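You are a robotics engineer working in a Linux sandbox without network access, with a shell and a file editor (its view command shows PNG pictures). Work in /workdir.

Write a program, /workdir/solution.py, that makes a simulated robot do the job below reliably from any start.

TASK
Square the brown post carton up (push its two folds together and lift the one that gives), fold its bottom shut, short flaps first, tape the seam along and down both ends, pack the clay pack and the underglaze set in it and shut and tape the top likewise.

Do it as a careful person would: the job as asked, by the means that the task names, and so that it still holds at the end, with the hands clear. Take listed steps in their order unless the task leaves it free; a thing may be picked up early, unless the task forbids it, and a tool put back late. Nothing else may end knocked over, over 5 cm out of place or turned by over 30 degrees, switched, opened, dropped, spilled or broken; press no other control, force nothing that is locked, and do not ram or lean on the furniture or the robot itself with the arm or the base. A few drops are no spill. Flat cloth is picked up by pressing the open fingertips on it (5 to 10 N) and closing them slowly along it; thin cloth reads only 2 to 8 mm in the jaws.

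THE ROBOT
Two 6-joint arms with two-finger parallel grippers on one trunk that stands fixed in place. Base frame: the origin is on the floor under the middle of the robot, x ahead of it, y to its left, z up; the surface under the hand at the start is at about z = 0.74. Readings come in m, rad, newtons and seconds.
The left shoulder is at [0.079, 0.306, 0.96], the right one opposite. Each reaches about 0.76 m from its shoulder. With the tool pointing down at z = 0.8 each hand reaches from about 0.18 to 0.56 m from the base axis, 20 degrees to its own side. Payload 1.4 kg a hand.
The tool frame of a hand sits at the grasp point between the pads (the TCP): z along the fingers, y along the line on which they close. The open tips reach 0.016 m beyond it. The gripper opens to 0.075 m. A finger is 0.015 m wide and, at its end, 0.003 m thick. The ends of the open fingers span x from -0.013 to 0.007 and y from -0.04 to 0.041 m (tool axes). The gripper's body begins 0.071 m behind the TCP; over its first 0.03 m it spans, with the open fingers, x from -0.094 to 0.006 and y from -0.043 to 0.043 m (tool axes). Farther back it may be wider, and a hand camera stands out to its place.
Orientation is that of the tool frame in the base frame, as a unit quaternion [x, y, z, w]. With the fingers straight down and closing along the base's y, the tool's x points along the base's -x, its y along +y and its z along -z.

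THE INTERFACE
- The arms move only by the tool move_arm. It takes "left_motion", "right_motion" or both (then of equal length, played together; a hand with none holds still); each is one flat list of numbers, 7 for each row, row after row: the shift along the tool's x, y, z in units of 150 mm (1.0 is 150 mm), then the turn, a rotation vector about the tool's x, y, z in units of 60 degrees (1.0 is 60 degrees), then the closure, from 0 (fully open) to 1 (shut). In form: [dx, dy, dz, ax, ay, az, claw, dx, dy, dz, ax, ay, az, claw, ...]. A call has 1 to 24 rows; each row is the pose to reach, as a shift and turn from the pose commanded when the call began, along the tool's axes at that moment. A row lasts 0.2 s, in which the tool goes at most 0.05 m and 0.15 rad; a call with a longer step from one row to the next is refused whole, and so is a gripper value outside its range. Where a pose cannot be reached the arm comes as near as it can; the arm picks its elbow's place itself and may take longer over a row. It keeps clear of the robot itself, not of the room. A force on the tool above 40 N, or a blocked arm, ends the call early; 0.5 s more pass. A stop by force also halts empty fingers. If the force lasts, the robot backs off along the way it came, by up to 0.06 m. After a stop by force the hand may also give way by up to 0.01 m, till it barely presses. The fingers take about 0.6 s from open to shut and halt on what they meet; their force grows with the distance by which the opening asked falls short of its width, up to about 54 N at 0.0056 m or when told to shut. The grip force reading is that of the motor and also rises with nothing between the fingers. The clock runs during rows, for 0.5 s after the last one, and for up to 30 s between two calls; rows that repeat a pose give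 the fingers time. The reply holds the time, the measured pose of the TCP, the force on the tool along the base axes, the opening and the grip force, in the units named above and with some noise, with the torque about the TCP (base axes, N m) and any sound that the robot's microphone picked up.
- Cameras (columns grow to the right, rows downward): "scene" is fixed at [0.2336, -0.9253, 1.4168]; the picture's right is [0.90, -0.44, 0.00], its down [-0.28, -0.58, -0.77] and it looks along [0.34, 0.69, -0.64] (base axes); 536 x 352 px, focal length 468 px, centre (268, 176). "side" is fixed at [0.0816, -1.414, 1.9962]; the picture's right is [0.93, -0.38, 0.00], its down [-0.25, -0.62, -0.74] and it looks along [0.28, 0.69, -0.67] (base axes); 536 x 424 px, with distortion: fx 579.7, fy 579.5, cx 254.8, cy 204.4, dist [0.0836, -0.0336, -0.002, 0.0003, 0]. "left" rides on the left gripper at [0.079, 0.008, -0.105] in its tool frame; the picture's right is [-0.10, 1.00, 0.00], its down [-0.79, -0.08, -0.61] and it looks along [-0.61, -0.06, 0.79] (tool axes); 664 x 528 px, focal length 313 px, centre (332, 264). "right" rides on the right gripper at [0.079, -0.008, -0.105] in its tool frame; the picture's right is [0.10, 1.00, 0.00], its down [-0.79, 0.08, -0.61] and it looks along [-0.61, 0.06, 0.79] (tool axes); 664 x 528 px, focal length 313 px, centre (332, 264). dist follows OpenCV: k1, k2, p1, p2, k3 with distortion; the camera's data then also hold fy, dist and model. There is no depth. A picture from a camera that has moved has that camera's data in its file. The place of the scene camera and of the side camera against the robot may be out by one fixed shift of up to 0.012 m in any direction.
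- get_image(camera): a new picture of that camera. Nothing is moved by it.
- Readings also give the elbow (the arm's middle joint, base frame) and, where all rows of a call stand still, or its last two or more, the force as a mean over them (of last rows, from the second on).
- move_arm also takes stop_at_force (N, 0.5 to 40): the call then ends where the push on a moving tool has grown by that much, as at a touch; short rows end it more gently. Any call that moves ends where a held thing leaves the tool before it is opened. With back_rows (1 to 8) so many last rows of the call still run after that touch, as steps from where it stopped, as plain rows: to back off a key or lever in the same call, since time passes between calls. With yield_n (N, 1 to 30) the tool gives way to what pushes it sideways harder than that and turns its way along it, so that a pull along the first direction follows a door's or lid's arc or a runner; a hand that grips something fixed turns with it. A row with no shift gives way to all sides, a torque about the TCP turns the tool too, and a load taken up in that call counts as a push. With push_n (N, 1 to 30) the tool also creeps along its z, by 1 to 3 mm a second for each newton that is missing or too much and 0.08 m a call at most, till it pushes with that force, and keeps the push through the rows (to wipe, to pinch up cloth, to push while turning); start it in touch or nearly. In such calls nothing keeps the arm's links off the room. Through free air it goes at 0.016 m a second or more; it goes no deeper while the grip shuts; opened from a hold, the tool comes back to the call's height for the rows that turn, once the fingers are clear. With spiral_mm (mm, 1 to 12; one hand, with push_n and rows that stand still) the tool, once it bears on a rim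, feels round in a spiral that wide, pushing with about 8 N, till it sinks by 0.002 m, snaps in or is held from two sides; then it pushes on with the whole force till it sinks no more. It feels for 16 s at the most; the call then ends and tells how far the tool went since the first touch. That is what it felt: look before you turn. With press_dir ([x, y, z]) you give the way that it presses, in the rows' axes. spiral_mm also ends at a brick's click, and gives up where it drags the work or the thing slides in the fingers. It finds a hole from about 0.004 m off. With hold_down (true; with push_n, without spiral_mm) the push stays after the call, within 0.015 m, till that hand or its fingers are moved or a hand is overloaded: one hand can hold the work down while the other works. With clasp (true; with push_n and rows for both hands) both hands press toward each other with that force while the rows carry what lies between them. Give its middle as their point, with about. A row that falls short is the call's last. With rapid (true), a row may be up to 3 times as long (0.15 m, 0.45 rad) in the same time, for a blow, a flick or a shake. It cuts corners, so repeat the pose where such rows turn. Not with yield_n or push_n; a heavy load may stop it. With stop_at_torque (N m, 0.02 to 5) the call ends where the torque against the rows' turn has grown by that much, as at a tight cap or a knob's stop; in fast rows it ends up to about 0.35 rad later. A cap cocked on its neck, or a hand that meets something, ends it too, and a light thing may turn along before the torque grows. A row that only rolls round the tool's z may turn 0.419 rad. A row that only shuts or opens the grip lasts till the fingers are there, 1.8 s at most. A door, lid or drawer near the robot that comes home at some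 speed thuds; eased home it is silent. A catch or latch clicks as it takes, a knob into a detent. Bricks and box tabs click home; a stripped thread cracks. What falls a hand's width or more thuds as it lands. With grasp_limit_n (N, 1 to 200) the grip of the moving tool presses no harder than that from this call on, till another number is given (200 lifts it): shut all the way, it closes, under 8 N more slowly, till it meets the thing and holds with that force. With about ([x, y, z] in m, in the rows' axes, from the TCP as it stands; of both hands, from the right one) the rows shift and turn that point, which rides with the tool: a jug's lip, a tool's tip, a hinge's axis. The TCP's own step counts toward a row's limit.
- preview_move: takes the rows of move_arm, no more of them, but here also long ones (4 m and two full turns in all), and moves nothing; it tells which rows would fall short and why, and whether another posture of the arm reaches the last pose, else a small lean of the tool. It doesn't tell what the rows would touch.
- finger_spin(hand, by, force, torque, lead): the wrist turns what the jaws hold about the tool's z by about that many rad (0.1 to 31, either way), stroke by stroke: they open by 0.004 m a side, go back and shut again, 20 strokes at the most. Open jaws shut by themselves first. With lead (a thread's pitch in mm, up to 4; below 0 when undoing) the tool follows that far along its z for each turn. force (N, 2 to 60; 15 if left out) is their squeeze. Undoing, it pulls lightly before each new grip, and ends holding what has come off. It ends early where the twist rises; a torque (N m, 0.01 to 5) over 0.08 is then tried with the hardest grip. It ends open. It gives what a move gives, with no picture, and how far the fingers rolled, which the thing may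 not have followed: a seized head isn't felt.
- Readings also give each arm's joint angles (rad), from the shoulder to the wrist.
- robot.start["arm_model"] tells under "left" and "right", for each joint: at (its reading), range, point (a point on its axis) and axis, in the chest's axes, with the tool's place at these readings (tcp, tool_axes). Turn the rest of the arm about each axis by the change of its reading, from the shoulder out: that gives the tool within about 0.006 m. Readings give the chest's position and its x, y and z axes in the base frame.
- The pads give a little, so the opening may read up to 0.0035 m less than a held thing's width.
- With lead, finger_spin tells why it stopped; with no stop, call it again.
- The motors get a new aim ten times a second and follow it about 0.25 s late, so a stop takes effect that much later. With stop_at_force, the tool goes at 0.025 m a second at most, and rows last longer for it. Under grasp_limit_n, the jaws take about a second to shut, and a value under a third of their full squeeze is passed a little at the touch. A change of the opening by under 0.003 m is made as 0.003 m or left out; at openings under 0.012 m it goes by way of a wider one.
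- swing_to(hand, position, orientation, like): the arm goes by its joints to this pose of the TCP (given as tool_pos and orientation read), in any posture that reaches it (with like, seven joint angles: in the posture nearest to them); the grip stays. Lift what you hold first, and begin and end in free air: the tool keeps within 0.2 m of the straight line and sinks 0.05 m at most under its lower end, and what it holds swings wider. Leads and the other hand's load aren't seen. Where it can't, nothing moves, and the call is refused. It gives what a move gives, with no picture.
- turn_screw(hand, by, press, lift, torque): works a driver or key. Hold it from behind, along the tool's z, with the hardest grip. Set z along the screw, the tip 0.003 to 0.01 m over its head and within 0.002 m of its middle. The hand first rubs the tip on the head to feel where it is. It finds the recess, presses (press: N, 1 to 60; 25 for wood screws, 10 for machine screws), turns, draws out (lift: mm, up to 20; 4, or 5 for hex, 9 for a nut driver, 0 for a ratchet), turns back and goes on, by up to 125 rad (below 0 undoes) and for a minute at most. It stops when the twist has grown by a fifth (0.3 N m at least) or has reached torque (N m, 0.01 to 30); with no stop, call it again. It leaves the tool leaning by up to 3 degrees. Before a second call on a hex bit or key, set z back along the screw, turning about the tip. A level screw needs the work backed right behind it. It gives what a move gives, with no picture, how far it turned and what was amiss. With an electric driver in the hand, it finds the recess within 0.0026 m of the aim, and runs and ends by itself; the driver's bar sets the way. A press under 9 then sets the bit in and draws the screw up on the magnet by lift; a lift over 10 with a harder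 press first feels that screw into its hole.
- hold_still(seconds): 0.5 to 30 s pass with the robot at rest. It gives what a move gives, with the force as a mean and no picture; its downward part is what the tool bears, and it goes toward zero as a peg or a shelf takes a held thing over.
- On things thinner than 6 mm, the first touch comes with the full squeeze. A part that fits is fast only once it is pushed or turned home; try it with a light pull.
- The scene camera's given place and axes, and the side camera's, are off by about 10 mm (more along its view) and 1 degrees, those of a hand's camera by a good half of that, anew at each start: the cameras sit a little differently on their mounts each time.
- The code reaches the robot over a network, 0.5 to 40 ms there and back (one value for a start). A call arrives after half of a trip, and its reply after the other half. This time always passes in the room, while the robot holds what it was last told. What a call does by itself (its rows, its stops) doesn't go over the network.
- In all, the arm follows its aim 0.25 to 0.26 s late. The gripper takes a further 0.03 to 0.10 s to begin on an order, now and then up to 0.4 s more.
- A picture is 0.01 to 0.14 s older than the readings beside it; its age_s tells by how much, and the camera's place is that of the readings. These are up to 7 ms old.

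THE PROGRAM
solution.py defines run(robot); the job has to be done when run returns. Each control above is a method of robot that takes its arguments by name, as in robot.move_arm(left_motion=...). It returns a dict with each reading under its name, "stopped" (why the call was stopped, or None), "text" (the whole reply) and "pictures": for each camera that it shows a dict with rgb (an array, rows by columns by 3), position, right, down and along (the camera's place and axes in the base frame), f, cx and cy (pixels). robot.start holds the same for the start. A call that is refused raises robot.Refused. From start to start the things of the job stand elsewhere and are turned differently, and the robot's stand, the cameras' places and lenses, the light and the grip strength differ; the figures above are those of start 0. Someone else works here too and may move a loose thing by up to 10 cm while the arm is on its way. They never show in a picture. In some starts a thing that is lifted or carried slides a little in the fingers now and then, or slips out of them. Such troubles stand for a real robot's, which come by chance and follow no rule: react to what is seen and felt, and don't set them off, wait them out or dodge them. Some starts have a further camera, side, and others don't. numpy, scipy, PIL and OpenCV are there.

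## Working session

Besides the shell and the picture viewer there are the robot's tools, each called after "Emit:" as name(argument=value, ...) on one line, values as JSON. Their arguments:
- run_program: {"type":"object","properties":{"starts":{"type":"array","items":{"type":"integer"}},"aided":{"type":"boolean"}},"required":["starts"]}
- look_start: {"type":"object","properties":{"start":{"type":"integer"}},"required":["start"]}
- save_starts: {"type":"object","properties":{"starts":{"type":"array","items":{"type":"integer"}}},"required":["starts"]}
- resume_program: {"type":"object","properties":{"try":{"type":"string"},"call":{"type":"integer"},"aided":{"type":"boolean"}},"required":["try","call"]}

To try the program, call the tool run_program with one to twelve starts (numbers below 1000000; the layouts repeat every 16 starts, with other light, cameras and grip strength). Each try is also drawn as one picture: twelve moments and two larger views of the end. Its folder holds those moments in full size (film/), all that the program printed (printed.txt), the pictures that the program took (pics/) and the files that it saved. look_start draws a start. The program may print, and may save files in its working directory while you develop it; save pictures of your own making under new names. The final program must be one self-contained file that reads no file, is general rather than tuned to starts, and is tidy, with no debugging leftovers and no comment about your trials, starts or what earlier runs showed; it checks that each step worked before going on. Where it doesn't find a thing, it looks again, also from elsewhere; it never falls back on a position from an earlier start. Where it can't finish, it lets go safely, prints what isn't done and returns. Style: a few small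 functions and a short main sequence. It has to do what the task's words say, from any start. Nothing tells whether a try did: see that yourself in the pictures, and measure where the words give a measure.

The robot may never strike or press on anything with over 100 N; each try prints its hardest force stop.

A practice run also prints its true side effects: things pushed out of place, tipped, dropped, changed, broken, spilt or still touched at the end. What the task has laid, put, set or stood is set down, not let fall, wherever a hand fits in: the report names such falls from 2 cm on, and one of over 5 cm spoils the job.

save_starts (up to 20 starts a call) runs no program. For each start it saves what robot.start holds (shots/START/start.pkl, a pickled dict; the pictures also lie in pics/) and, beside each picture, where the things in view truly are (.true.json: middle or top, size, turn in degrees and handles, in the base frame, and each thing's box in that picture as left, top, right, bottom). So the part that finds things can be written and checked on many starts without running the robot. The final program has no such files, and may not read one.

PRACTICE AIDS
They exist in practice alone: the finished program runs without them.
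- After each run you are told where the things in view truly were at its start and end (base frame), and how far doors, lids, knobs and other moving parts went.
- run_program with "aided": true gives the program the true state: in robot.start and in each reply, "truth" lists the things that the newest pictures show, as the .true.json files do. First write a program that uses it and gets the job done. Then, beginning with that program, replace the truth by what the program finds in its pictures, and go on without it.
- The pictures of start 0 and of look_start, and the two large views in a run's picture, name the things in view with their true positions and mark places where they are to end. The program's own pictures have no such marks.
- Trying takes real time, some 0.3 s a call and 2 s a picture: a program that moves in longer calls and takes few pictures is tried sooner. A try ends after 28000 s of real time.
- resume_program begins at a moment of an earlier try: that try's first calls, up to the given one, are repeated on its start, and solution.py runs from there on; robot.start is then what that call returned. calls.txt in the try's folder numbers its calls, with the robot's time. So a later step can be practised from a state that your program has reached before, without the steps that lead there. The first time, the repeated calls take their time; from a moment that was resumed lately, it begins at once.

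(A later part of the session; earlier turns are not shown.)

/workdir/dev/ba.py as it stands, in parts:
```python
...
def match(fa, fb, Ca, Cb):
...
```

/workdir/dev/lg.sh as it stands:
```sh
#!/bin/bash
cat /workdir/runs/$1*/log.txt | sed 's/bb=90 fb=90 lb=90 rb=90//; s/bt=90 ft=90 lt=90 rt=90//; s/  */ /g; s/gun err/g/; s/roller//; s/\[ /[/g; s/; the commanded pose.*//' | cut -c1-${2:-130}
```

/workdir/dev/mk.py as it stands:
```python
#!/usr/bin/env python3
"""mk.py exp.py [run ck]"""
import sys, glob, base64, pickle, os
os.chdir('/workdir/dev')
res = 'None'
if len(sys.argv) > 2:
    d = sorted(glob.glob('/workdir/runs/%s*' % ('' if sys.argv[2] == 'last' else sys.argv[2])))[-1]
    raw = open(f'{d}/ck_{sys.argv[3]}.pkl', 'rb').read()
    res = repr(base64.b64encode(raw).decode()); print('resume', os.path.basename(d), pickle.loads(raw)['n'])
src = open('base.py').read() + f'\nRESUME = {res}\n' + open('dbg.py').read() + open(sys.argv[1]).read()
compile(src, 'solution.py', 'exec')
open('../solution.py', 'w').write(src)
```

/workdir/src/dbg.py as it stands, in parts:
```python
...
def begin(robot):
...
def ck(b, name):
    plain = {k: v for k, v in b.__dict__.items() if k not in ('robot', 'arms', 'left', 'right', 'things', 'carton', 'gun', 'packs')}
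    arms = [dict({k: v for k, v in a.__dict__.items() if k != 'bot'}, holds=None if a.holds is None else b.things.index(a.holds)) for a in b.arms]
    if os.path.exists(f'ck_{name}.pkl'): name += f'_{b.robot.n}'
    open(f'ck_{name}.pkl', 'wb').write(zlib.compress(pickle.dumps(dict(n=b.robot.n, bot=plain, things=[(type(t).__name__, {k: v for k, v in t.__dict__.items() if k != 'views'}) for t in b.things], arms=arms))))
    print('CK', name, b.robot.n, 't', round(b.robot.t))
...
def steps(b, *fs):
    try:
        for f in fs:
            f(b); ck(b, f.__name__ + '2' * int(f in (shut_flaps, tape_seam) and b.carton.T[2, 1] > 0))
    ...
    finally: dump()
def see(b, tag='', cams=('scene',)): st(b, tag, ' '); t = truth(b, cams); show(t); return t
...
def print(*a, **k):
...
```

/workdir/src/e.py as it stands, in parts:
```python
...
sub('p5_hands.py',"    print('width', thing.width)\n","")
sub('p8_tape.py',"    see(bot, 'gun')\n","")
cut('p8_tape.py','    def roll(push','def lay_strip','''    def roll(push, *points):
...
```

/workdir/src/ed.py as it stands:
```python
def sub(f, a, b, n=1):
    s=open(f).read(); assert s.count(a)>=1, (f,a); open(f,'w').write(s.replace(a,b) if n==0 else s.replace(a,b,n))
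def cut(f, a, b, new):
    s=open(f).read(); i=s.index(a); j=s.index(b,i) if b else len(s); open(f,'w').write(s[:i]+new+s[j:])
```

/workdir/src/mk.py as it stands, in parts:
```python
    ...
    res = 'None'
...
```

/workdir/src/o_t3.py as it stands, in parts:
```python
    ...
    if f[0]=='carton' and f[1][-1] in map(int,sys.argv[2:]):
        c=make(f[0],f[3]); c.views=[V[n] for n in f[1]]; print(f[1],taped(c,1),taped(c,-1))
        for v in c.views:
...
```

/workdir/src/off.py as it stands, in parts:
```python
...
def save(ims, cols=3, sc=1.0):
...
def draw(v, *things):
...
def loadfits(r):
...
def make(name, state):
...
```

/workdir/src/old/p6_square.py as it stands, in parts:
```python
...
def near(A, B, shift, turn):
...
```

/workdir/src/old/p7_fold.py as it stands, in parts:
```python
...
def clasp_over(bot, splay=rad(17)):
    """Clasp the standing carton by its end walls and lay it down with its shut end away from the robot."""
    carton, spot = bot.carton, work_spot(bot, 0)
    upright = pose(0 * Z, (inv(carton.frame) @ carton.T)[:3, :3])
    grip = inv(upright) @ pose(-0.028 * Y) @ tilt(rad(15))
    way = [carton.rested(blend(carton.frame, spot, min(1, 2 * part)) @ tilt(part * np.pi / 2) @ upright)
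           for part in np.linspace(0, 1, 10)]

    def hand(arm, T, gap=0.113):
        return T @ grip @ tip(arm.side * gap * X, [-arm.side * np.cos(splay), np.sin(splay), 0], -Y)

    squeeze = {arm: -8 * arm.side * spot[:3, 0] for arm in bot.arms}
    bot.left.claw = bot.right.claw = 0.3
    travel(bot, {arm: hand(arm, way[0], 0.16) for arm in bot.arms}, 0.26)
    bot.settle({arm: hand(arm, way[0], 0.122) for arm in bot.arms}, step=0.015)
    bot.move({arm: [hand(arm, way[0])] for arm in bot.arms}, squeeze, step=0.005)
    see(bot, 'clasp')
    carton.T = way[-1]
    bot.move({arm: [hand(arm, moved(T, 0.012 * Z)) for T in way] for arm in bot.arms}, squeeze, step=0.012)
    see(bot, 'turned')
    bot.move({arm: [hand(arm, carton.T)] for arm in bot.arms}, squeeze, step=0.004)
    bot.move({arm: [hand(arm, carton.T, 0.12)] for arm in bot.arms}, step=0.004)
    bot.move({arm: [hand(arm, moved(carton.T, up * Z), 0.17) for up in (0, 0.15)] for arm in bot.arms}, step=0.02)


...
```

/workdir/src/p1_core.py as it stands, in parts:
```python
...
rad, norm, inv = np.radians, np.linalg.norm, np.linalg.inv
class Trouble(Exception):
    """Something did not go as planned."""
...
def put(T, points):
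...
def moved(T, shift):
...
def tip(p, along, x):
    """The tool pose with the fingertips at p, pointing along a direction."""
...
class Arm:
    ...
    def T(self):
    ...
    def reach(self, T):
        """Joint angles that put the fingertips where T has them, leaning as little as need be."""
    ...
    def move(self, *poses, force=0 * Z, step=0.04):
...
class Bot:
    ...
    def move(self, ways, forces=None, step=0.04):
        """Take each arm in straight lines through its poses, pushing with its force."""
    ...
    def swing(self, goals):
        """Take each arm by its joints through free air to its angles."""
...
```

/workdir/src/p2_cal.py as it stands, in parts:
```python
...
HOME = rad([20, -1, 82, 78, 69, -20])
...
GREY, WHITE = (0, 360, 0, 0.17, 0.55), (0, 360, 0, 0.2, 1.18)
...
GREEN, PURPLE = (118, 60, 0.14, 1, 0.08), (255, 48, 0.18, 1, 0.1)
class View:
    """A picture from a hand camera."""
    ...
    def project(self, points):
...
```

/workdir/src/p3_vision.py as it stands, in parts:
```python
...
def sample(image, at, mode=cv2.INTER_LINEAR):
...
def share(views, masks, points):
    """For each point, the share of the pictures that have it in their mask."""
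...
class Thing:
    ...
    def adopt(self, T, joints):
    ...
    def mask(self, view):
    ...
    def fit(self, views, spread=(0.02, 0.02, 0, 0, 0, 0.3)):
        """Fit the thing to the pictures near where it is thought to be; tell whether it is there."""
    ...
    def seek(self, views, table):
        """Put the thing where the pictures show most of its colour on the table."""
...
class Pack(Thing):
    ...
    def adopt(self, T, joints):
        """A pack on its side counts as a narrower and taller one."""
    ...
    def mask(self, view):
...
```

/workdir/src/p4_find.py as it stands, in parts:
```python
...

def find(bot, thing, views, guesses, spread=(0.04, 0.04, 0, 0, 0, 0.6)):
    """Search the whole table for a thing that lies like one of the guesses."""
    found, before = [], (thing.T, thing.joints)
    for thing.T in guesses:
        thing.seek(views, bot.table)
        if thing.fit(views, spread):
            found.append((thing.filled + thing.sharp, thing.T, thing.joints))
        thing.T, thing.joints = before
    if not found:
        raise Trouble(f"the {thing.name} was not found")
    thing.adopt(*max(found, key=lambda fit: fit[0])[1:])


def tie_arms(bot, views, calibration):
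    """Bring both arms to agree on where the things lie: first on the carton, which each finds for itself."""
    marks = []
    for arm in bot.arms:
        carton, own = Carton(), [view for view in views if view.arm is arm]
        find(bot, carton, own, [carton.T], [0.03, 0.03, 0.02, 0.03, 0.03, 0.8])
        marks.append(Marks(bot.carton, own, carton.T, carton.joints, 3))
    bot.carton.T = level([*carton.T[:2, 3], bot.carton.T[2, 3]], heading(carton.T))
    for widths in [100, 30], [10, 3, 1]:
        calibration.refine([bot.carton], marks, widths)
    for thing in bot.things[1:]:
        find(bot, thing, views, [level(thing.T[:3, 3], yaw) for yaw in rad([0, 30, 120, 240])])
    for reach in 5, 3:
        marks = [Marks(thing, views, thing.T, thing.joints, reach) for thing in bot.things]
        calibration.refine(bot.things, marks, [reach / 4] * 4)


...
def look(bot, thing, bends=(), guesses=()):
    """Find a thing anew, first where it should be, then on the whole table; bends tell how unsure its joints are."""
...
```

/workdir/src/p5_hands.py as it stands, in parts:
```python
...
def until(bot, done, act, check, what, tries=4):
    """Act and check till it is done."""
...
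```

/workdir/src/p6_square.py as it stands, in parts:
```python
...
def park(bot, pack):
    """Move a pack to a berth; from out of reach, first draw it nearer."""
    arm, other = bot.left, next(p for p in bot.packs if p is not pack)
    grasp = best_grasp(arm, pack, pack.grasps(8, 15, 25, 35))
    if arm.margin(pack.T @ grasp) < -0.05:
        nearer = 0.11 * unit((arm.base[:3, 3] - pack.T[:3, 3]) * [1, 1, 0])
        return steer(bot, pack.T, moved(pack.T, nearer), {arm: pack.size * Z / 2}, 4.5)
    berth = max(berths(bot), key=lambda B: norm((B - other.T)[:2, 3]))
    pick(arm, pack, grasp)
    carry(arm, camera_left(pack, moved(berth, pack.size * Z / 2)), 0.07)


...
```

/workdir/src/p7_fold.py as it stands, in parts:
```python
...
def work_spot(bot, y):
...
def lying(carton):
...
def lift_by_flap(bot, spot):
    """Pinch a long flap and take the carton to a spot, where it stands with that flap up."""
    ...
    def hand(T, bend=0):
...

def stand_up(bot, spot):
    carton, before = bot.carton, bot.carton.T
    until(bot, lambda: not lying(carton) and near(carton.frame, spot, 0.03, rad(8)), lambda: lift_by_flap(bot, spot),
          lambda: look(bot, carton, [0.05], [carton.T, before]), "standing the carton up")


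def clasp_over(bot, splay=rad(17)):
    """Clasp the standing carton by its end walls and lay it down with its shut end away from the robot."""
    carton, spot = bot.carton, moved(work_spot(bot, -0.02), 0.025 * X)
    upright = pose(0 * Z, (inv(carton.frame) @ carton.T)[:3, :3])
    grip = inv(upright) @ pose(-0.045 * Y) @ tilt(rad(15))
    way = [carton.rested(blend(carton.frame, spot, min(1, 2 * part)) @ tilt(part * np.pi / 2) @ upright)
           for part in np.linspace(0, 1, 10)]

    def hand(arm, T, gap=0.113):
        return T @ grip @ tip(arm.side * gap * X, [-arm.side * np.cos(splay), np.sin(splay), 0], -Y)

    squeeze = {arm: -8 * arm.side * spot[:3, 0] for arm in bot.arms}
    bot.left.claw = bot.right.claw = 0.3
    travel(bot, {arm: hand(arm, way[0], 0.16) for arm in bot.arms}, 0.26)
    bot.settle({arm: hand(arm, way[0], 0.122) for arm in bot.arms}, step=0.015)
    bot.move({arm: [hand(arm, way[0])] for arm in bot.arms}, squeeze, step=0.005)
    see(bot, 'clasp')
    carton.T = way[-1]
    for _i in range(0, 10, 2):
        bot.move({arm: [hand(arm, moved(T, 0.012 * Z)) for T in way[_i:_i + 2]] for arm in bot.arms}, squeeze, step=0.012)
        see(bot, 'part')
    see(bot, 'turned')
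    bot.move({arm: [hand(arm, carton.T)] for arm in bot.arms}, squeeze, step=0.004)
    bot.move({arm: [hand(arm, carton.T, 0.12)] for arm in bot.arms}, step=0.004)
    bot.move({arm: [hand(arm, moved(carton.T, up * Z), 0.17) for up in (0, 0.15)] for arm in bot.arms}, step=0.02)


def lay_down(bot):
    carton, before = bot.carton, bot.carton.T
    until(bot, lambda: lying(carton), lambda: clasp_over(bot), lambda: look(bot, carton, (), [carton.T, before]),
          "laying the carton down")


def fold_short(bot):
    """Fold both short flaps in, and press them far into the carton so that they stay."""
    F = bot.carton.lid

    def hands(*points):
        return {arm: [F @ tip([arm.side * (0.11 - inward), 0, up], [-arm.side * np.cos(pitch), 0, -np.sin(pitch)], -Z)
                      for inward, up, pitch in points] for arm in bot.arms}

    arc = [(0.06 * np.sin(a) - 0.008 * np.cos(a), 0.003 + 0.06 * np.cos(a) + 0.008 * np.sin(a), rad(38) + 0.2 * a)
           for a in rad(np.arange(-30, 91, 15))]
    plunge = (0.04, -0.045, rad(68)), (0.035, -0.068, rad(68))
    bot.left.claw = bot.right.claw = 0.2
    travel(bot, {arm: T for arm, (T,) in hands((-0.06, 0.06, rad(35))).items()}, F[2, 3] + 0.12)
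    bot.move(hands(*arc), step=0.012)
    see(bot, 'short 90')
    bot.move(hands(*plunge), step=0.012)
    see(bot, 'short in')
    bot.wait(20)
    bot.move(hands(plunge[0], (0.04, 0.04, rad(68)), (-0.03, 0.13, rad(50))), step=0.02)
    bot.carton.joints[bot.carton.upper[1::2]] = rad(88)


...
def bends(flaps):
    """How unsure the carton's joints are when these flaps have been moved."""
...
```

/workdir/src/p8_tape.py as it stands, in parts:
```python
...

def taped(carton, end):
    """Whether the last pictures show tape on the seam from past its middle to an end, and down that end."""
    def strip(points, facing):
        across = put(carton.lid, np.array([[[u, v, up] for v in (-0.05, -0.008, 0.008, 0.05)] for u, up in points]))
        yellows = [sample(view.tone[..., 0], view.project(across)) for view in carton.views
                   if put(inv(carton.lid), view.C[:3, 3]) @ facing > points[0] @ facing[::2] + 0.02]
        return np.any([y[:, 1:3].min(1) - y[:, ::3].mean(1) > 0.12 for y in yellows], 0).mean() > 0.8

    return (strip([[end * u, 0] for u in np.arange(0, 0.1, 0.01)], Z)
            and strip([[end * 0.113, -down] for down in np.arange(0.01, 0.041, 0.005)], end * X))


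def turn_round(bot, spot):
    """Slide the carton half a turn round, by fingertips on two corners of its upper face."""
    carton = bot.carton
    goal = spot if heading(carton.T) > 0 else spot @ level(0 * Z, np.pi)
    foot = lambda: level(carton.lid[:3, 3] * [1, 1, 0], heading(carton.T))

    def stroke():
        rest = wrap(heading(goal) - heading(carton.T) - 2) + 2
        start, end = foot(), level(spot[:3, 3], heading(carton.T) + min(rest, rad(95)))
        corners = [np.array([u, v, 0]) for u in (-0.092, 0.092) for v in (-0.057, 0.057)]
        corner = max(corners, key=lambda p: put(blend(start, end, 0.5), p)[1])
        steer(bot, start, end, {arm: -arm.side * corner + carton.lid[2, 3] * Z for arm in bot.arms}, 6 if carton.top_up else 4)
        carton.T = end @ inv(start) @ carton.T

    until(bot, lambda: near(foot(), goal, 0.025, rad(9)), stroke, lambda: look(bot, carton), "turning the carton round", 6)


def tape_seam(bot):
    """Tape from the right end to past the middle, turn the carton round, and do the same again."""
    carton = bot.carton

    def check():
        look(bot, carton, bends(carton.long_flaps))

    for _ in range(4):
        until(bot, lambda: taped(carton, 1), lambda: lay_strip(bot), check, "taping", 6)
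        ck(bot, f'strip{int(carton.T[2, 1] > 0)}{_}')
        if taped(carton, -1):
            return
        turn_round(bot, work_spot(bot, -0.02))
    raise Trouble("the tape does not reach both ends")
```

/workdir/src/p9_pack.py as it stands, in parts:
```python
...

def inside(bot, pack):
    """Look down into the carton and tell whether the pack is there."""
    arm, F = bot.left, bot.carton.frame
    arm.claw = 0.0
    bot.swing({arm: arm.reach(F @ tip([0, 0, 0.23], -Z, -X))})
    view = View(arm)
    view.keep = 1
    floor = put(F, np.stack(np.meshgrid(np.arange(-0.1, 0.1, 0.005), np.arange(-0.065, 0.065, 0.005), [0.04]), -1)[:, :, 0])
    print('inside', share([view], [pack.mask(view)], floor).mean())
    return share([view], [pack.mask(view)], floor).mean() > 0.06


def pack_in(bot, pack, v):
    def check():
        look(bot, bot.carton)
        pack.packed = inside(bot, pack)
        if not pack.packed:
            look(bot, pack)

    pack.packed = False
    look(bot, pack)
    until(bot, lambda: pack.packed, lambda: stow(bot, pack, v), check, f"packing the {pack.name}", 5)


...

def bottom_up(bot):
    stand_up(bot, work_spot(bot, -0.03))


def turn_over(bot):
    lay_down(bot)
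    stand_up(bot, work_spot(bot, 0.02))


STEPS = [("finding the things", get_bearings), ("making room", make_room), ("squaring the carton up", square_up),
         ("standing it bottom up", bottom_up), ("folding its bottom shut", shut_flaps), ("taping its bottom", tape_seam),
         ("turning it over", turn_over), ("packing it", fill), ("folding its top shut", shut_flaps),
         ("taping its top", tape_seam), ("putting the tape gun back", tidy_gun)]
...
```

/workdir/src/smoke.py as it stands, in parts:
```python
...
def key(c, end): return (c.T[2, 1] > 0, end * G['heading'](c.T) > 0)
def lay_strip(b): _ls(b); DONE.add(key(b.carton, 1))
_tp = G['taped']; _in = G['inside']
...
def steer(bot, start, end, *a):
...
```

```bash
cd /workdir/src; python3 - <<'E'
from ed import *
sub('p7_fold.py', """    for _i in range(0, 10, 2):
        bot.move({arm: [hand(arm, moved(T, 0.012 * Z)) for T in way[_i:_i + 2]] for arm in bot.arms}, squeeze, step=0.012)
        see(bot, 'part')
""", """    bot.move({arm: [hand(arm, moved(T, 0.012 * Z)) for T in way] for arm in bot.arms}, squeeze, step=0.012)
""")
cut('p7_fold.py', "def stand_up(bot, spot):", "def clasp_over", "")
cut('p7_fold.py', "def lay_down(bot):", "def fold_short", '''def stand_up(bot, spot, top_up):
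    """Stand the carton on a spot, with its top or its bottom up."""
    carton, before = bot.carton, bot.carton.T

    def right_way_up():
        return not lying(carton) and carton.top_up == top_up

    def turn():
        nonlocal before
        before = carton.T
        if lying(carton) or right_way_up():
            lift_by_flap(bot, spot)
        else:
            clasp_over(bot)

    until(bot, lambda: right_way_up() and near(carton.frame, spot, 0.03, rad(8)), turn,
          lambda: look(bot, carton, [0.05], [carton.T, before]), "standing the carton up", 7)


''')
cut('p9_pack.py', "def bottom_up(bot):", "STEPS =", '''def bottom_up(bot):
    stand_up(bot, work_spot(bot, -0.03), top_up=False)


def turn_over(bot):
    stand_up(bot, work_spot(bot, 0.02), top_up=True)


''')
cut('p8_tape.py', "def taped(carton, end):", "def turn_round", '''def taped(carton):
    """Whether the last pictures show tape on the seam from its middle to the right end, and down that end."""
    def contrast(view, points):
        across = put(carton.lid, np.array([[[u, v, up] for v in (-0.05, -0.008, 0.008, 0.05)] for u, up in points]))
        tones = sample(view.tone, view.project(across))
        return tones[:, 1:3] - tones[:, ::3].mean(1, keepdims=True)

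    seam, end = [[u, 0] for u in np.arange(0, 0.1, 0.01)], [[0.113, -down] for down in np.arange(0.01, 0.041, 0.005)]
    along = [contrast(view, seam)[..., 0].min(1) > 0.12 for view in carton.views]
    down = [norm(contrast(view, end), axis=2).min(1) > 0.07 for view in carton.views if view.arm.name == "right"]
    return min(np.any(along, 0).mean(), np.any(down, 0).mean()) > 0.8


''')
cut('p8_tape.py', "def tape_seam(bot):", None, '''def tape_half(bot):
    carton = bot.carton
    until(bot, lambda: taped(carton), lambda: lay_strip(bot), lambda: look(bot, carton, bends(carton.long_flaps)), "taping", 6)
    ck(bot, f'strip{int(carton.top_up)}')


def tape_seam(bot):
    """Tape from the right end to past the middle, turn the carton round, and do the same again."""
    tape_half(bot)
    turn_round(bot, work_spot(bot, -0.02))
    tape_half(bot)
''')
cut('p4_find.py', "def find(bot, thing", "def tie_arms", '''def match(thing, views, guesses, spread, sharp=0, table=None):
    """Take the best fit from some guesses, which may lie anywhere on the table if that is given; tell whether there is one."""
    found, before = [], (thing.T, thing.joints)
    for thing.T in guesses:
        if table is not None:
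            thing.seek(views, table)
        if thing.fit(views, spread) and thing.sharp > sharp:
            found.append((thing.filled + thing.sharp, thing.T, thing.joints))
        thing.T, thing.joints = before
    if found:
        thing.adopt(*max(found, key=lambda fit: fit[0])[1:])
    return bool(found)


def find(bot, thing, views, guesses, spread=(0.04, 0.04, 0, 0, 0, 0.6)):
    if not match(thing, views, guesses, spread, table=bot.table):
        raise Trouble(f"the {thing.name} was not found")


''')
sub('p4_find.py', """        for thing.T in guesses:
            if thing.sure and thing.fit(thing.views, [0.02, 0.02, 0, 0, 0, 0.3, *bends]):
                return
""", """        if thing.sure and match(thing, thing.views, guesses, [0.02, 0.02, 0, 0, 0, 0.3, *bends], 0.42):
            return
""")
sub('p6_square.py', """        return steer(bot, pack.T, moved(pack.T, nearer), {arm: pack.size * Z / 2}, 4.5)""",
"""        return steer(bot, pack.T, moved(pack.T, nearer), {arm: pack.size * Z / 2 - 0.06 * nearer @ pack.T[:3, :3]}, 4.5)""")
E
sed -i 's/taped(c,1),taped(c,-1)/taped(c)/' o_t2.py o_t3.py
cat > x6.py <<'E'
def run(robot):
    b = begin(robot); steps(b, *[s for _, s in STEPS][6:])
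    with suppress(Trouble): b.swing({arm: HOME for arm in b.arms})
    print('END', b.robot.n, round(b.robot.t))
E
cat smoke.py | head -60; python3 mk.py x6.py 072_start0 tape_seam
```

```text
"""run ../solution.py against a kinematic stand-in; LAY=n picks the layout"""
import pickle, sys, os, zlib, numpy as np, tempfile
G = {}; exec(open('/workdir/solution.py').read(), G); os.chdir(tempfile.mkdtemp()); globals().update({k: G[k] for k in 'level rad X Y Z'.split()})
class Fake:
    class Refused(Exception): pass
    def __init__(s):
        s.start = pickle.load(open('/workdir/shots/4/start.pkl', 'rb')); s.b = G['Bot'](s); s.r = {k: v for k, v in s.start.items() if k != 'pictures'}; s.r.update(stopped=None, text='time', time=0)
        if G.get('RESUME'):
            for a, d in zip(s.b.arms, pickle.loads(zlib.decompress(G['base64'].b64decode(G['RESUME'])))['arms']): a.sent = a.read = d['sent']; s.r[a.name + '_joint angles'] = np.insert(a.sent, 2, 0)
    def move_arm(s, **k):
        for a in s.b.arms:
            if a.name + '_motion' in k:
                rows = np.array(k[a.name + '_motion']).reshape(-1, 7); assert len(rows) <= 24; T0 = P = a.place(a.sent)
                for r in rows:
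                    T = T0 @ G['screw'](r[:6] * np.repeat([0.15, np.pi / 3], 3)); d = G['between'](P, T); P = T
                    assert np.linalg.norm(d[:3]) <= 0.05 and np.linalg.norm(d[3:]) <= 0.15, d
                    a.sent = a.angles(T); a.read = np.clip(a.read, a.sent - G['FRICTION'], a.sent + G['FRICTION'])
                s.r[a.name + '_joint angles'] = np.insert(a.read, 2, 0); s.r[a.name + '_width'] = max(0.075 * (1 - r[6]), {25: 0.048, 200: 0.023}.get(k.get('grasp_limit_n'), s.r[a.name + '_width'] if s.r[a.name + '_width'] < 0.05 else 0))
        s.r['time'] += 0.5 + 0.2 * len(rows); return dict(s.r)
    def hold_still(s, seconds): s.r['time'] += seconds; return dict(s.r)
    def swing_to(s, **k): return dict(s.r)
    def get_image(s, camera): return dict(pictures={camera: s.start['pictures'][camera]}, truth=[], text='')
def _fit(s, *a, **k):
    s.filled = s.sharp = 1
    if len(s.joints) and s.joints[0] > 1: s.joints[0] = np.pi / 2
    return True
G['Thing'].fit = _fit
_grip = G['Arm'].grip
def grip(s, claw, limit=200):
    _grip(s, claw, limit)
    if claw == 1 and limit == 200 and s.T[2, 3] > 0.1: s.width = 0.002
G['Arm'].grip = grip; G['Arm'].short_of = lambda s, T: 0
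_hs = G.get('hold_seam')
def hold_seam(b):
    try: _hs(b)
    except G['Trouble']: b.carton.joints[b.carton.upper] = np.pi / 2
G['hold_seam'] = hold_seam
_ls = G['lay_strip']; DONE = set()
def key(c, end): return (c.T[2, 1] > 0, end * G['heading'](c.T) > 0)
def lay_strip(b): _ls(b); DONE.add(key(b.carton, 1))
_tp = G['taped']; _in = G['inside']
G['lay_strip'] = lay_strip; G['taped'] = lambda c, end: (_tp(c, end), key(c, end) in DONE)[1]
G['inside'] = lambda b, p: (_in(b, p), np.linalg.norm(p.T[:2, 3] - b.carton.T[:2, 3]) < 0.1)[1]
G['rep'] = G['see'] = lambda *a, **k: None
def bearings(b):
    L = pickle.load(open('/workdir/src/lay.pk', 'rb'))[int(os.environ.get('LAY', 0))]
    b.things = b.carton, b.gun, *b.packs = G['Carton'](), G['Gun'](), G['Pack']('clay pack', [.1, .052, .034], G['GREEN'], 3), G['Pack']('underglaze set', [.12, .045, .036], G['PURPLE'], 1.5)
    for t, k in zip(b.things, ('brown post carton', 'red tape gun', 'clay pack', 'underglaze set')): L[k] = L[k] or [0.5, -0.55 if 'gun' in k else -0.2, 10 if 'gun' in k else -90]; t.T = level([*L[k][:2], t.T[2, 3]], rad(L[k][2]))
    b.gun.home = b.gun.T
    b.front, b.left_edge = float(os.environ.get('FRONT', 0.36)), float(os.environ.get('EDGE', b.gun.T[1, 3] + 0.88))
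    for a in b.arms: a.grey = np.array([140, 150, 145.])
    b.swing({a: G['HOME'] for a in b.arms})
G['get_bearings'] = bearings; G['STEPS'][0] = ('x', bearings)
_steer = G['steer']
def steer(bot, start, end, *a):
    _steer(bot, start, end, *a)
    if list(a[0].values())[0][2] > 0.08: return
    t = min(bot.things, key=lambda t: np.linalg.norm(t.T[:2, 3] - start[:2, 3])); t.T = end @ np.linalg.inv(start) @ t.T
G['steer'] = steer
f = Fake(); G['run'](f); os.system('grep -h LEAN log.txt | cut -c1-130 | sort -t"(" -k3 -n -r | awk \'!s[int($3/10)]++\' | head -20'); print('smoke ok', round(f.r['time']))
resume 072_start0 500
```

```bash
cd /workdir/src; python3 - <<'E'
from ed import *
sub('smoke.py', "G['taped'] = lambda c, end: (_tp(c, end), key(c, end) in DONE)[1]", "G['taped'] = lambda c: (_tp(c), key(c, 1) in DONE)[1]")
E
python3 smoke.py 2>&1 | tail -12
```

```text
LEAN ('left', 619) (14.9, 0.4, [0.7, 0.14, 0.14], [14.0, 76.0, 14.0, 58.0, 90.0, 0.0])
LEAN ('left', 620) (12.9, 0.4, [0.7, 0.14, 0.09], [14.0, 81.0, 14.0, 54.0, 90.0, 0.0])
LEAN ('left', 578) (12.0, 0.3, [0.7, 0.16, 0.14], [12.0, 76.0, 14.0, 58.0, 90.0, 0.0])
LEAN ('left', 581) (9.3, 0.3, [0.7, 0.16, 0.07], [12.0, 83.0, 14.0, 51.0, 90.0, 0.0])
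packing the underglaze set: the underglaze set is not in the fingers
packing the underglaze set: the underglaze set is not in the fingers
packing the underglaze set: the underglaze set is not in the fingers
FAILED fill packing the underglaze set did not work
END 660 254
smoke ok 254
```

Emit:
resume_program(try="072_start0", call=500, aided=true)

```text
start 0: the program ran to its end; ended at 922 s after 96 calls; force stops 0; side effects: none; picture: runs/074_start0/film.png
truly, at the start (base frame, m): brown post carton middle [0.484, -0.213, 0.742], turned -57.0 degrees; clay pack middle [0.518, 0.013, 0.757], turned 63.0 degrees; brown post carton inside top [0.446, -0.237, 0.818], turned -57.0 degrees; underglaze set middle [0.677, -0.013, 0.758], turned 25.0 degrees; brown post carton left bottom flap middle [0.394, -0.23, 0.748], turned to 0.0 degrees (shut 90.0, open 0.0); brown post carton front bottom flap middle [0.409, -0.261, 0.742], turned to 0.0 degrees (shut 90.0, open 0.0); brown post carton left wall middle [0.465, -0.183, 0.748], turned to 2.0 degrees (shut 90.0, open 0.0); brown post carton back bottom flap middle [0.491, -0.387, 0.751], turned to 0.0 degrees (shut 90.0, open 0.0); brown post carton right bottom flap middle [0.514, -0.414, 0.744], turned to -0.0 degrees (shut 90.0, open 0.0); brown post carton back wall middle [0.566, -0.339, 0.751], turned to 178.0 degrees (shut 90.0, open 0.0); brown post carton left top flap middle [0.536, -0.137, 0.748], turned to 0.0 degrees (shut 90.0, open 0.0); brown post carton front top flap middle [0.558, -0.164, 0.742], turned to 0.0 degrees (shut 90.0, open 0.0); brown post carton back top flap middle [0.64, -0.29, 0.751], turned to 0.0 degrees (shut 90.0, open 0.0); red tape gun middle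 [0.53, -0.615, 0.769], turned 9.0 degrees
truly, at the end (base frame, m): brown post carton middle [0.369, -0.019, 0.792], turned 91.0 degrees; clay pack middle [0.42, -0.034, 0.763], turned -90.0 degrees; brown post carton left top flap middle [0.448, -0.13, 0.877], turned to 0.0 degrees (shut 90.0, open 0.0); brown post carton front top flap middle [0.368, -0.019, 0.881], turned to -1.4 degrees (shut 90.0, open 0.0); brown post carton right top flap middle [0.444, 0.094, 0.877], turned to -0.0 degrees (shut 90.0, open 0.0); brown post carton back top flap middle [0.522, -0.016, 0.881], turned to 0.8 degrees (shut 90.0, open 0.0); brown post carton left wall middle [0.448, -0.13, 0.792], turned to 90.0 degrees (shut 90.0, open 0.0); brown post carton right wall middle [0.444, 0.094, 0.792], turned to 90.0 degrees (shut 90.0, open 0.0); brown post carton left bottom flap middle [0.448, -0.091, 0.746], turned to 89.9 degrees (shut 90.0, open 0.0); brown post carton front bottom flap middle [0.407, -0.019, 0.742], turned to 90.2 degrees (shut 90.0, open 0.0); brown post carton right bottom flap middle [0.444, 0.056, 0.746], turned to 89.9 degrees (shut 90.0, open 0.0); brown post carton back wall middle [0.523, -0.016, 0.792], turned to 90.0 degrees (shut 90.0, open 0.0); brown post carton back bottom flap middle [0.485, -0.017, 0.742], turned to 90.1 degrees (shut 90.0, open 0.0)
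truly, parts that move: brown post carton left bottom flap turns from 90 (shut) to 0 (open) degrees: 0 at the start, 0 to 90 on the way, 89.9 at the end; brown post carton front bottom flap turns from 90 (shut) to 0 (open) degrees: 0 at the start, 0 to 90.3 on the way, 90.2 at the end; brown post carton left wall turns from 90 (shut) to 0 (open) degrees: 2 at the start, 2 to 90 on the way, 90 at the end; brown post carton back bottom flap turns from 90 (shut) to 0 (open) degrees: 0 at the start, 0 to 90.3 on the way, 90.1 at the end; brown post carton right bottom flap turns from 90 (shut) to 0 (open) degrees: -0 at the start, -0 to 90 on the way, 89.9 at the end; brown post carton back wall turns from 90 (shut) to 0 (open) degrees: 178 at the start, 90 to 178 on the way, 90 at the end; brown post carton left top flap turns from 90 (shut) to 0 (open) degrees: 0 at the start, 0 to 0 on the way, 0 at the end; brown post carton front top flap turns from 90 (shut) to 0 (open) degrees: 0 at the start, -1.5 to 1.1 on the way, -1.4 at the end
FAILED fill the clay pack was not found
END 596 922
```

```bash
cd /workdir; dev/lg.sh 074 150 | grep -v "^NOTE.*rip" | head -120
```

```text
clasp L [417 72 126] F[-2 9 -1] R [397 -153 127] F[0 -10 2] lw=90 | [0.53, -0.055, 0.867] y84 t90 
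turned L [482 55 143] F[-4 6 3] R [480 -170 136] F[-2 -7 1] lw=90 
fit 520 carton 1 f0.96 s0.61 [485 -57 78] y89 err [5 2 0] y 89.0 [90 90 90 88 90 0 0 0 0]
 true bb=90 lb=90 rb=90 lw=90 | [0.48, -0.059, 0.742] y89 t0 
fit 520 carton 1 f0.92 s0.29 [438 -55 127] y90 err [35 4 125] y 89.0 [90 90 90 88 90 0 0 0 0]
 true bb=90 lb=90 rb=90 lw=90 | [0.48, -0.059, 0.742] y89 t0 
pinch 0.0027 L [280 194 310] F[1 1 0] R [388 -63 174] F[0 0 2] bt=-10 lw=90 | [0.474, -0.055, 0.746] y88 t4 
hung L [280 194 310] F[1 0 1] R [504 -29 190] F[-2 -1 -2] lw=90 | [0.374, -0.024, 0.794] y90 t76 
down L [280 194 309] F[0 1 1] R [529 -26 157] F[-3 -2 0] bt=10 lw=90 | [0.385, -0.018, 0.794] y90 t88 
fit 540 carton 1 f0.97 s0.59 [457 -16 56] y91 err [4 1 4] y 91.0 [90 90 90 88 90 0 0 0 0]
 true fb=90 lb=90 rb=90 lw=90 | [0.377, -0.019, 0.792] y91 t90 
fit 540 carton 1 f0.94 s0.27 [508 -12 78] y91 err [131 7 -50] y 91.0 [91 90 90 88 90 0 0 0 0]
 true fb=90 lb=90 rb=90 lw=90 | [0.377, -0.019, 0.792] y91 t90 
CK turn_over 540 t 834
fit 542 clay p 1 f0.87 s0.76 [405 205 17] y-89 err [4 2 0] y -90.0 
fit 546 clay p 1 f0.99 s0.86 [404 207 18] y-90 err [3 4 1] y -90.0 
above L [427 -32 196] F[-2 1 -2] R [278 -267 311] F[1 1 0] lw=90 | [0.377, -0.019, 0.792] y91 t90 
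in L [432 -31 100] F[4 -4 0] R [278 -267 311] F[1 0 1] lw=90 | [0.369, -0.019, 0.792] y91 t90 
fit 575 carton 1 f0.96 s0.58 [449 -16 56] y91 err [3 2 4] y 91.0 [90 90 90 88 90 0 0 0 0]
 true fb=90 lb=90 rb=90 lw=90 | [0.369, -0.019, 0.792] y91 t90 
inside 0.052884615384615384
fit 580 clay p 0 f0.00 s0.31 [427 -31 24] y-89 err [7 3 1] y -90.0 
fit 583 clay p 0 f0.00 s0.18 [427 -31 24] y-89 err [7 3 1] y -90.0 
fit 586 clay p 0 f0.00 s0.22 [427 -31 24] y-89 err [7 3 1] y -90.0 
FAILED fill the clay pack was not found
END 596 922
```

```bash
cd /workdir/src; cat > o_i.py <<'E'
from off import *
V,F=loadfits(sys.argv[1]); ims=[]
keep={n for f in F for n in f[1]}
for n,v in V.items():
    if n not in keep:
        c=make('carton',[f for f in F if f[0]=='carton' and f[1][-1]<n][-1][3]); c=make('carton',max([f for f in F if f[0]=='carton' and n-6<f[1][-1]<n], key=lambda f:f[3][0][2,1])[3])
        ims.append(draw(v,c)); m=np.dstack([255*v.mask(PURPLE),255*v.mask(GREEN),255*v.mask(WHITE)]); ims.append(m)
save(ims,2,0.8)
E
python3 o_i.py 074; grep -n "GREEN\b.*=\|^CARD\|^GREY\|^FINGERS" p*.py | head
```

```text
(422, 1062, 3)
p2_cal.py:10:FINGERS = np.array([(220, 212), (264, 212), (264, 420), (305, 420), (305, 368), (395, 362), (388, 195), (432, 195),
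p2_cal.py:14:GREY, WHITE = (0, 360, 0, 0.17, 0.55), (0, 360, 0, 0.2, 1.18)
p2_cal.py:15:CARD, RED = (18, 28, 0.32, 1, 0.08), (0, 14, 0.35, 1, 0.15)
p2_cal.py:16:GREEN, PURPLE = (118, 60, 0.14, 1, 0.08), (255, 48, 0.18, 1, 0.1)
```

View /workdir/v/a.png

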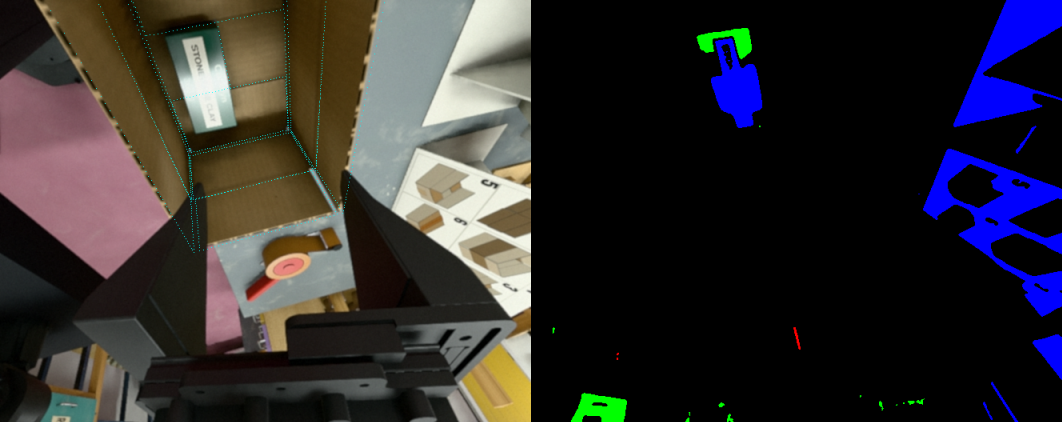

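```bash
cd /workdir/src; python3 - <<'E'
from ed import *
cut('p9_pack.py', "def inside(bot, pack):", "def pack_in", '''def inside(bot, pack):
    """Look down into the carton, twice if need be, and tell whether the pack is there."""
    arm, F = bot.left, bot.carton.frame
    floor = put(F, np.stack(np.meshgrid(np.arange(-0.1, 0.1, 0.005), np.arange(-0.065, 0.065, 0.005), [0.04]), -1)[:, :, 0])
    arm.claw = 0.0
    for u in -0.02, 0.06:
        bot.swing({arm: arm.reach(F @ tip([u, 0, 0.23], [-4 * u, 0, -1], -X))})
        view = View(arm)
        view.keep = 1
        print('inside', share([view], [pack.mask(view)], floor).mean())
        if share([view], [pack.mask(view)], floor).mean() > 0.02:
            return True
    return False


''')
E
sed -i 's/\[6:\]/[7:]/' x6.py; python3 mk.py x6.py 074 turn_over
```

```text
resume 074_start0 540
```

Emit:
resume_program(try="074_start0", call=540, aided=true)

```text
start 0: the program ran to its end; ended at 1340 s after 337 calls; force stops 0; side effects: none; picture: runs/075_start0/film.png
truly, at the start (base frame, m): brown post carton middle [0.484, -0.213, 0.742], turned -57.0 degrees; clay pack middle [0.518, 0.013, 0.757], turned 63.0 degrees; brown post carton inside top [0.446, -0.237, 0.818], turned -57.0 degrees; underglaze set middle [0.677, -0.013, 0.758], turned 25.0 degrees; brown post carton left bottom flap middle [0.394, -0.23, 0.748], turned to 0.0 degrees (shut 90.0, open 0.0); brown post carton front bottom flap middle [0.409, -0.261, 0.742], turned to 0.0 degrees (shut 90.0, open 0.0); brown post carton left wall middle [0.465, -0.183, 0.748], turned to 2.0 degrees (shut 90.0, open 0.0); brown post carton back bottom flap middle [0.491, -0.387, 0.751], turned to 0.0 degrees (shut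 90.0, open 0.0); brown post carton right bottom flap middle [0.514, -0.414, 0.744], turned to -0.0 degrees (shut 90.0, open 0.0); brown post carton back wall middle [0.566, -0.339, 0.751], turned to 178.0 degrees (shut 90.0, open 0.0); brown post carton left top flap middle [0.536, -0.137, 0.748], turned to 0.0 degrees (shut 90.0, open 0.0); brown post carton front top flap middle [0.558, -0.164, 0.742], turned to 0.0 degrees (shut 90.0, open 0.0); brown post carton back top flap middle [0.64, -0.29, 0.751], turned to 0.0 degrees (shut 90.0, open 0.0); red tape gun middle [0.53, -0.615, 0.769], turned 9.0 degrees
truly, at the end (base frame, m): brown post carton middle [0.526, -0.059, 0.792], turned -98.0 degrees; brown post carton right top flap middle [0.438, -0.124, 0.839], turned to 90.0 degrees (shut 90.0, open 0.0); brown post carton back top flap middle [0.411, -0.048, 0.843], turned to 90.3 degrees (shut 90.0, open 0.0); brown post carton front top flap middle [0.489, -0.054, 0.843], turned to 90.3 degrees (shut 90.0, open 0.0); brown post carton right wall middle [0.434, -0.162, 0.792], turned to 87.9 degrees (shut 90.0, open 0.0); brown post carton back wall middle [0.374, -0.043, 0.792], turned to 92.1 degrees (shut 90.0, open 0.0); brown post carton left top flap middle [0.462, 0.022, 0.839], turned to 90.0 degrees (shut 90.0, open 0.0); brown post carton left wall middle [0.466, 0.06, 0.792], turned to 87.9 degrees (shut 90.0, open 0.0); brown post carton back bottom flap middle [0.411, -0.048, 0.742], turned to 90.0 degrees (shut 90.0, open 0.0); brown post carton front bottom flap middle [0.489, -0.054, 0.742], turned to 90.0 degrees (shut 90.0, open 0.0); brown post carton left bottom flap middle [0.462, 0.022, 0.745], turned to 89.7 degrees (shut 90.0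, open 0.0)
truly, parts that move: brown post carton left bottom flap turns from 90 (shut) to 0 (open) degrees: 0 at the start, 0 to 90 on the way, 89.7 at the end; brown post carton front bottom flap turns from 90 (shut) to 0 (open) degrees: 0 at the start, 0 to 90.3 on the way, 90 at the end; brown post carton left wall turns from 90 (shut) to 0 (open) degrees: 2 at the start, 2 to 90 on the way, 87.9 at the end; brown post carton back bottom flap turns from 90 (shut) to 0 (open) degrees: 0 at the start, 0 to 90.3 on the way, 90 at the end; brown post carton right bottom flap turns from 90 (shut) to 0 (open) degrees: -0 at the start, -0 to 90 on the way, 89.7 at the end; brown post carton back wall turns from 90 (shut) to 0 (open) degrees: 178 at the start, 90 to 178 on the way, 92.1 at the end; brown post carton left top flap turns from 90 (shut) to 0 (open) degrees: 0 at the start, 0 to 127.1 on the way, 90 at the end; brown post carton front top flap turns from 90 (shut) to 0 (open) degrees: 0 at the start, -1.5 to 90.3 on the way, 90.3 at the end
folding the long flaps: the flap is not in the fingers
END 877 1340
```

```bash
cd /workdir; dev/lg.sh 075 150 | grep -v "^NOTE.*rip" | head -120
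```

```text
fit 542 clay p 1 f0.87 s0.77 [405 206 17] y-89 err [4 3 0] y -90.0 
fit 546 clay p 1 f0.98 s0.83 [405 206 18] y-90 err [4 3 1] y -90.0 
above L [428 -31 195] F[1 -1 -2] R [278 -267 311] F[0 0 1] lw=90 | [0.377, -0.019, 0.792] y91 t90 
in L [431 -30 91] F[-2 2 -1] R [278 -267 311] F[1 1 1] lw=90 | [0.37, -0.019, 0.792] y91 t90 
fit 574 carton 1 f0.96 s0.59 [448 -16 56] y91 err [2 2 4] y 91.0 [90 90 90 88 90 0 0 0 0]
 true fb=90 lb=90 rb=90 lw=90 | [0.37, -0.019, 0.792] y91 t90 
inside 0.06538461538461539
fit 578 underg 1 f0.92 s0.70 [502 205 22] y-90 err [3 3 0] y -90.0 
fit 582 underg 1 f0.98 s0.86 [502 206 27] y-90 err [3 4 5] y -90.0 
above L [481 -27 207] F[4 -2 0] R [279 -266 308] F[0 0 0] lw=90 | [0.37, -0.019, 0.792] y91 t90 
in L [473 -29 107] F[5 -4 0] R [279 -266 308] F[-1 0 1] lw=90 | [0.37, -0.019, 0.792] y91 t90 
fit 610 carton 1 f0.96 s0.59 [450 -14 56] y91 err [3 3 4] y 91.0 [90 90 90 88 90 0 0 0 0]
 true fb=90 lb=90 rb=90 lw=90 | [0.37, -0.019, 0.792] y91 t90 
inside 0.20673076923076922
CK fill 612 t 927
short 90 L [450 33 132] F[-6 1 4] R [450 -63 129] F[-1 -1 3] lt=68 rt=65 lw=90 | [0.37, -0.019, 0.792] y91 t90 
short in L [451 47 51] F[0 -3 3] R [463 -66 61] F[0 3 5] lt=127 rt=140 lw=90 | [0.37, -0.019, 0.792] y91 t90 
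fit 624 carton 1 f0.96 s0.45 [450 -15 56] y91 err [4 2 4] y 91.0 [90 90 90 88 90 0 90 0 82]
 true fb=90 lb=90 rb=90 lt=77 rt=86 lw=90 | [0.37, -0.019, 0.792] y91 t90 
CK short 624 t 966
pinch 0.0027 L [280 236 311] F[1 0 0] R [527 -96 149] F[3 -1 0] lt=77 rt=86 lw=90 | [0.369, -0.018, 0.792] y91 t90 
far L [280 236 311] F[0 -1 0] R [476 -132 113] F[-4 1 8] bt=76 lt=88 rt=89 lw=88 | [0.356, -0.06, 0.793] y92 t90 
near [2. 2. -4.] [3. -3. -8.] L [440 -59 117] F[-2 0 5] R [488 -138 113] F[-2 5 7] bt=77 ft=82 lt=90 rt=89 lw=88 | [0.373, -0.058, 0.792] y89 t90 
fit 660 carton 1 f0.96 s0.50 [450 -57 56] y89 err [2 3 4] y 89.0 [89 90 90 88 90 51 90 49 82]
 true fb=90 lb=90 bt=45 ft=48 lt=88 rt=88 lw=88 | [0.372, -0.059, 0.792] y89 t90 
CK shut_flaps2 660 t 1033
CK short_660 660 t 1033
fit 662 tape g 1 f0.89 s0.65 [489 -479 29] y47 err [3 4 0] y 46.0 
held L [451 14 107] F[0 0 13] R [281 -501 309] F[0 1 0] bb=90 fb=90 lb=90 lw=88 | [0.372, -0.059, 0.792] y89 t90 
fit 678 tape g 1 f0.98 s0.69 [489 -479 28] y46 err [3 4 -1] y 46.0 
[0 0 0] [0.128 -0.048]  [127 -4 -52] F [-4. -0. -6.] L [451 15 106] [-1 1 15] g [2. 3. -6.] bb=90 fb=90 lb=90 lw=88 | [0.372, -0.059, 0.792] y89 t90 
[-4 0 0] [0.12 -0.048]  [120 -2 -49] F [-0. -6. -5.] L [447 8 107] [1 0 13] g [2. 7. -4.] bb=90 fb=90 lb=90 lw=88 | [0.372, -0.059, 0.792] y89 t90 
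[-4. 0. 0.3] [0.12 -0.035]  [120 0 -36] F [-3. -5. -7.] L [447 8 107] [-1 0 12] g [3. 7. -5.] bb=90 fb=90 lb=90 lw=88 | [0.372, -0.059, 0.792] y89 t90
[-4. 0. 0.3] [0.12 -0.022]  [120 0 -21] F [0. -6. -6.] L [447 8 106] [1 0 11] g [3. 6. -4.] bb=90 fb=90 lb=90 lw=88 | [0.372, -0.059, 0.792] y89 t90 
[-4. 0. 0.3] [0.12 -0.015]  [120 0 -16] F [1. -4. -6.] L [448 7 107] [2 0 12] g [3. 6. -5.] bb=90 fb=90 lb=90 lw=88 | [0.372, -0.059, 0.792] y89 t90 
[-1 0 0] [0.114 0.013]  [98 2 14] F [-2. -1. -5.] L [450 12 106] [0 -1 14] g [3. 2. -5.] bb=90 fb=90 lb=90 lw=88 | [0.372, -0.059, 0.792] y89 t90 
[-1 0 -5] [0.112 0.012]  [99 -12 1] F [-2. -2. -2.] L [449 12 106] [0 0 12] g [3. 1. -6.] bb=90 fb=90 lb=90 lw=88 | [0.372, -0.059, 0.792] y89 t90 
[-1 0 -5] [-0.008 0.012]  [-19 -7 2] F [-1. -3. -3.] L [451 13 106] [0 -1 14] g [3. 1. -5.] bb=90 fb=90 lb=90 lw=88 | [0.372, -0.059, 0.792] y89 t90 
NOTE 706 heard: snap
[0 0 0] [0. 0.13]  [-1 1 129] F [-1. -0. -6.] L [452 15 106] [-2 -1 14] g [5. -0. -4.] bb=90 fb=90 lb=90 lw=88 | [0.372, -0.059, 0.792] y89 t90 
fit 725 carton 1 f0.93 s0.55 [449 -58 56] y89 err [0 3 4] y 89.0 [87 90 90 88 90 33 90 95 90]
 true fb=90 lb=90 rb=90 lw=88 | [0.372, -0.059, 0.792] y89 t90 
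CK strip1 725 t 1122
fit 741 carton 0 f0.86 s0.46 [458 -57 56] y-176 err [15 -7 4] y 175.0 [87 90 90 88 90 33 90 95 90]
 true bb=90 fb=90 | [0.448, -0.126, 0.792] y175 t90 
fit 744 carton 0 f0.86 s0.49 [458 -57 56] y-176 err [15 -7 4] y 175.0 [87 90 90 88 90 33 90 95 90]
 true bb=90 fb=90 lw=88 | [0.448, -0.126, 0.792] y175 t90 
fit 747 carton 1 f0.88 s0.43 [459 -46 56] y174 err [3 4 4] y 175.0 [87 90 90 88 90 33 90 95 90]
 true bb=90 fb=90 lw=88 | [0.448, -0.126, 0.792] y175 t90 
fit 764 carton 0 f0.86 s0.44 [454 -53 56] y-91 err [5 6 4] y -98.0 [87 90 90 88 90 33 90 95 90]
 true bb=90 lb=90 lw=88 | [0.526, -0.06, 0.792] y-98 t90 
fit 767 carton 1 f0.89 s0.50 [452 -42 56] y-98 err [2 8 4] y -98.0 [87 90 90 88 90 33 90 95 90]
 true bb=90 lb=90 lw=88 | [0.526, -0.06, 0.792] y-98 t90 
CK short_767 767 t 1180
pinch 0.0 L [422 244 329] F[0 -1 0] R [494 -134 146] F[1 0 -1] bb=90 fb=90 lb=90 lw=88 | [0.526, -0.06, 0.792] y-98 t90 
folding the long flaps: the flap is not in the fingers
fit 786 carton 1 f0.95 s0.51 [453 -47 56] y-98 err [2 3 4] y -98.0 [88 90 90 88 90 94 90 96 90]
 true bb=90 lb=90 lw=88 | [0.526, -0.06, 0.792] y-98 t90 
fit 788 tape g 1 f0.89 s0.66 [489 -481 29] y48 err [4 3 0] y 46.0 
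held L [463 22 106] F[-1 0 14] R [281 -501 309] F[-1 1 -1] bb=90 fb=90 lb=90 lw=88 | [0.526, -0.06, 0.792] y-98 t90 
fit 803 tape g 1 f0.97 s0.69 [487 -481 29] y47 err [2 3 0] y 46.0 
[0 0 0] [0.128 -0.048]  [128 -3 -52] F [-1. -0. -5.] L [464 23 107] [-1 0 14] g [3. 2. -3.] bb=90 fb=90 lb=90 lw=88 | [0.526, -0.06, 0.792] y-98 t90 
[-4 0 0] [0.12 -0.048]  [121 -3 -52] F [-3. -5. -5.] L [458 12 107] [1 0 14] g [3. 5. -4.] bb=90 fb=90 lb=90 lw=88 | [0.526, -0.06, 0.792] y-98 t90 
[-4. 0. 0.3] [0.121 -0.035]  [122 -1 -37] F [-3. -6. -6.] L [459 12 107] [0 0 13] g [4. 5. -3.] bb=90 fb=90 lb=90 lw=88 | [0.526, -0.059, 0.792] y-98 
[-4. 0. 0.4] [0.121 -0.022]  [121 0 -24] F [-0. -5. -7.] L [456 14 106] [-1 0 14] g [4. 6. -3.] bb=90 fb=90 lb=90 lw=88 | [0.526, -0.059, 0.792] y-98 
[-4. 0. 0.5] [0.121 -0.015]  [121 1 -15] F [-1. -5. -6.] L [457 13 107] [-2 -1 12] g [4. 6. -3.] bb=90 fb=90 lb=90 lw=88 | [0.526, -0.059, 0.792] y-98
[-1 0 0] [0.115 0.013]  [97 3 16] F [-1. -2. -5.] L [463 21 107] [0 0 13] g [3. 2. -4.] bb=90 fb=90 lb=90 lw=88 | [0.526, -0.059, 0.792] y-98 t90 
[-1 0 -5] [0.113 0.012]  [100 -9 2] F [-2. -2. -2.] L [463 21 107] [1 0 14] g [3. 1. -4.] bb=90 fb=90 lb=90 lw=88 | [0.526, -0.059, 0.792] y-98 t90 
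[-1 0 -5] [-0.008 0.012]  [-22 -5 3] F [-2. -3. -2.] L [463 22 106] [0 0 14] g [3. 2. -4.] bb=90 fb=90 lb=90 lw=88 | [0.526, -0.059, 0.792] y-98 t90 
NOTE 832 heard: snap
[0 0 0] [0. 0.13]  [-1 0 126] F [-2. -2. -7.] L [463 22 106] [-1 0 14] g [5. 0. -3.] bb=90 fb=90 lb=90 lw=88 | [0.526, -0.059, 0.792] y-98 t90 
fit 852 carton 1 f0.94 s0.54 [451 -45 56] y-98 err [1 4 4] y -98.0 [89 90 90 88 90 100 90 80 90]
 true bb=90 lb=90 lw=88 | [0.526, -0.059, 0.792] y-98 t90 
CK strip1_852 852 t 1303
CK tape_seam2 852 t 1303
fit 854 tape g 1 f0.88 s0.68 [487 -480 29] y49 err [5 3 0] y 47.0 
fit 858 tape g 1 f0.95 s0.59 [488 -478 29] y47 err [6 5 0] y 47.0 
fit 876 tape g 1 f0.89 s0.69 [534 -614 29] y10 err [6 2 0] y 9.0 
CK tidy_gun 876 t 1336
END 877 1340
```

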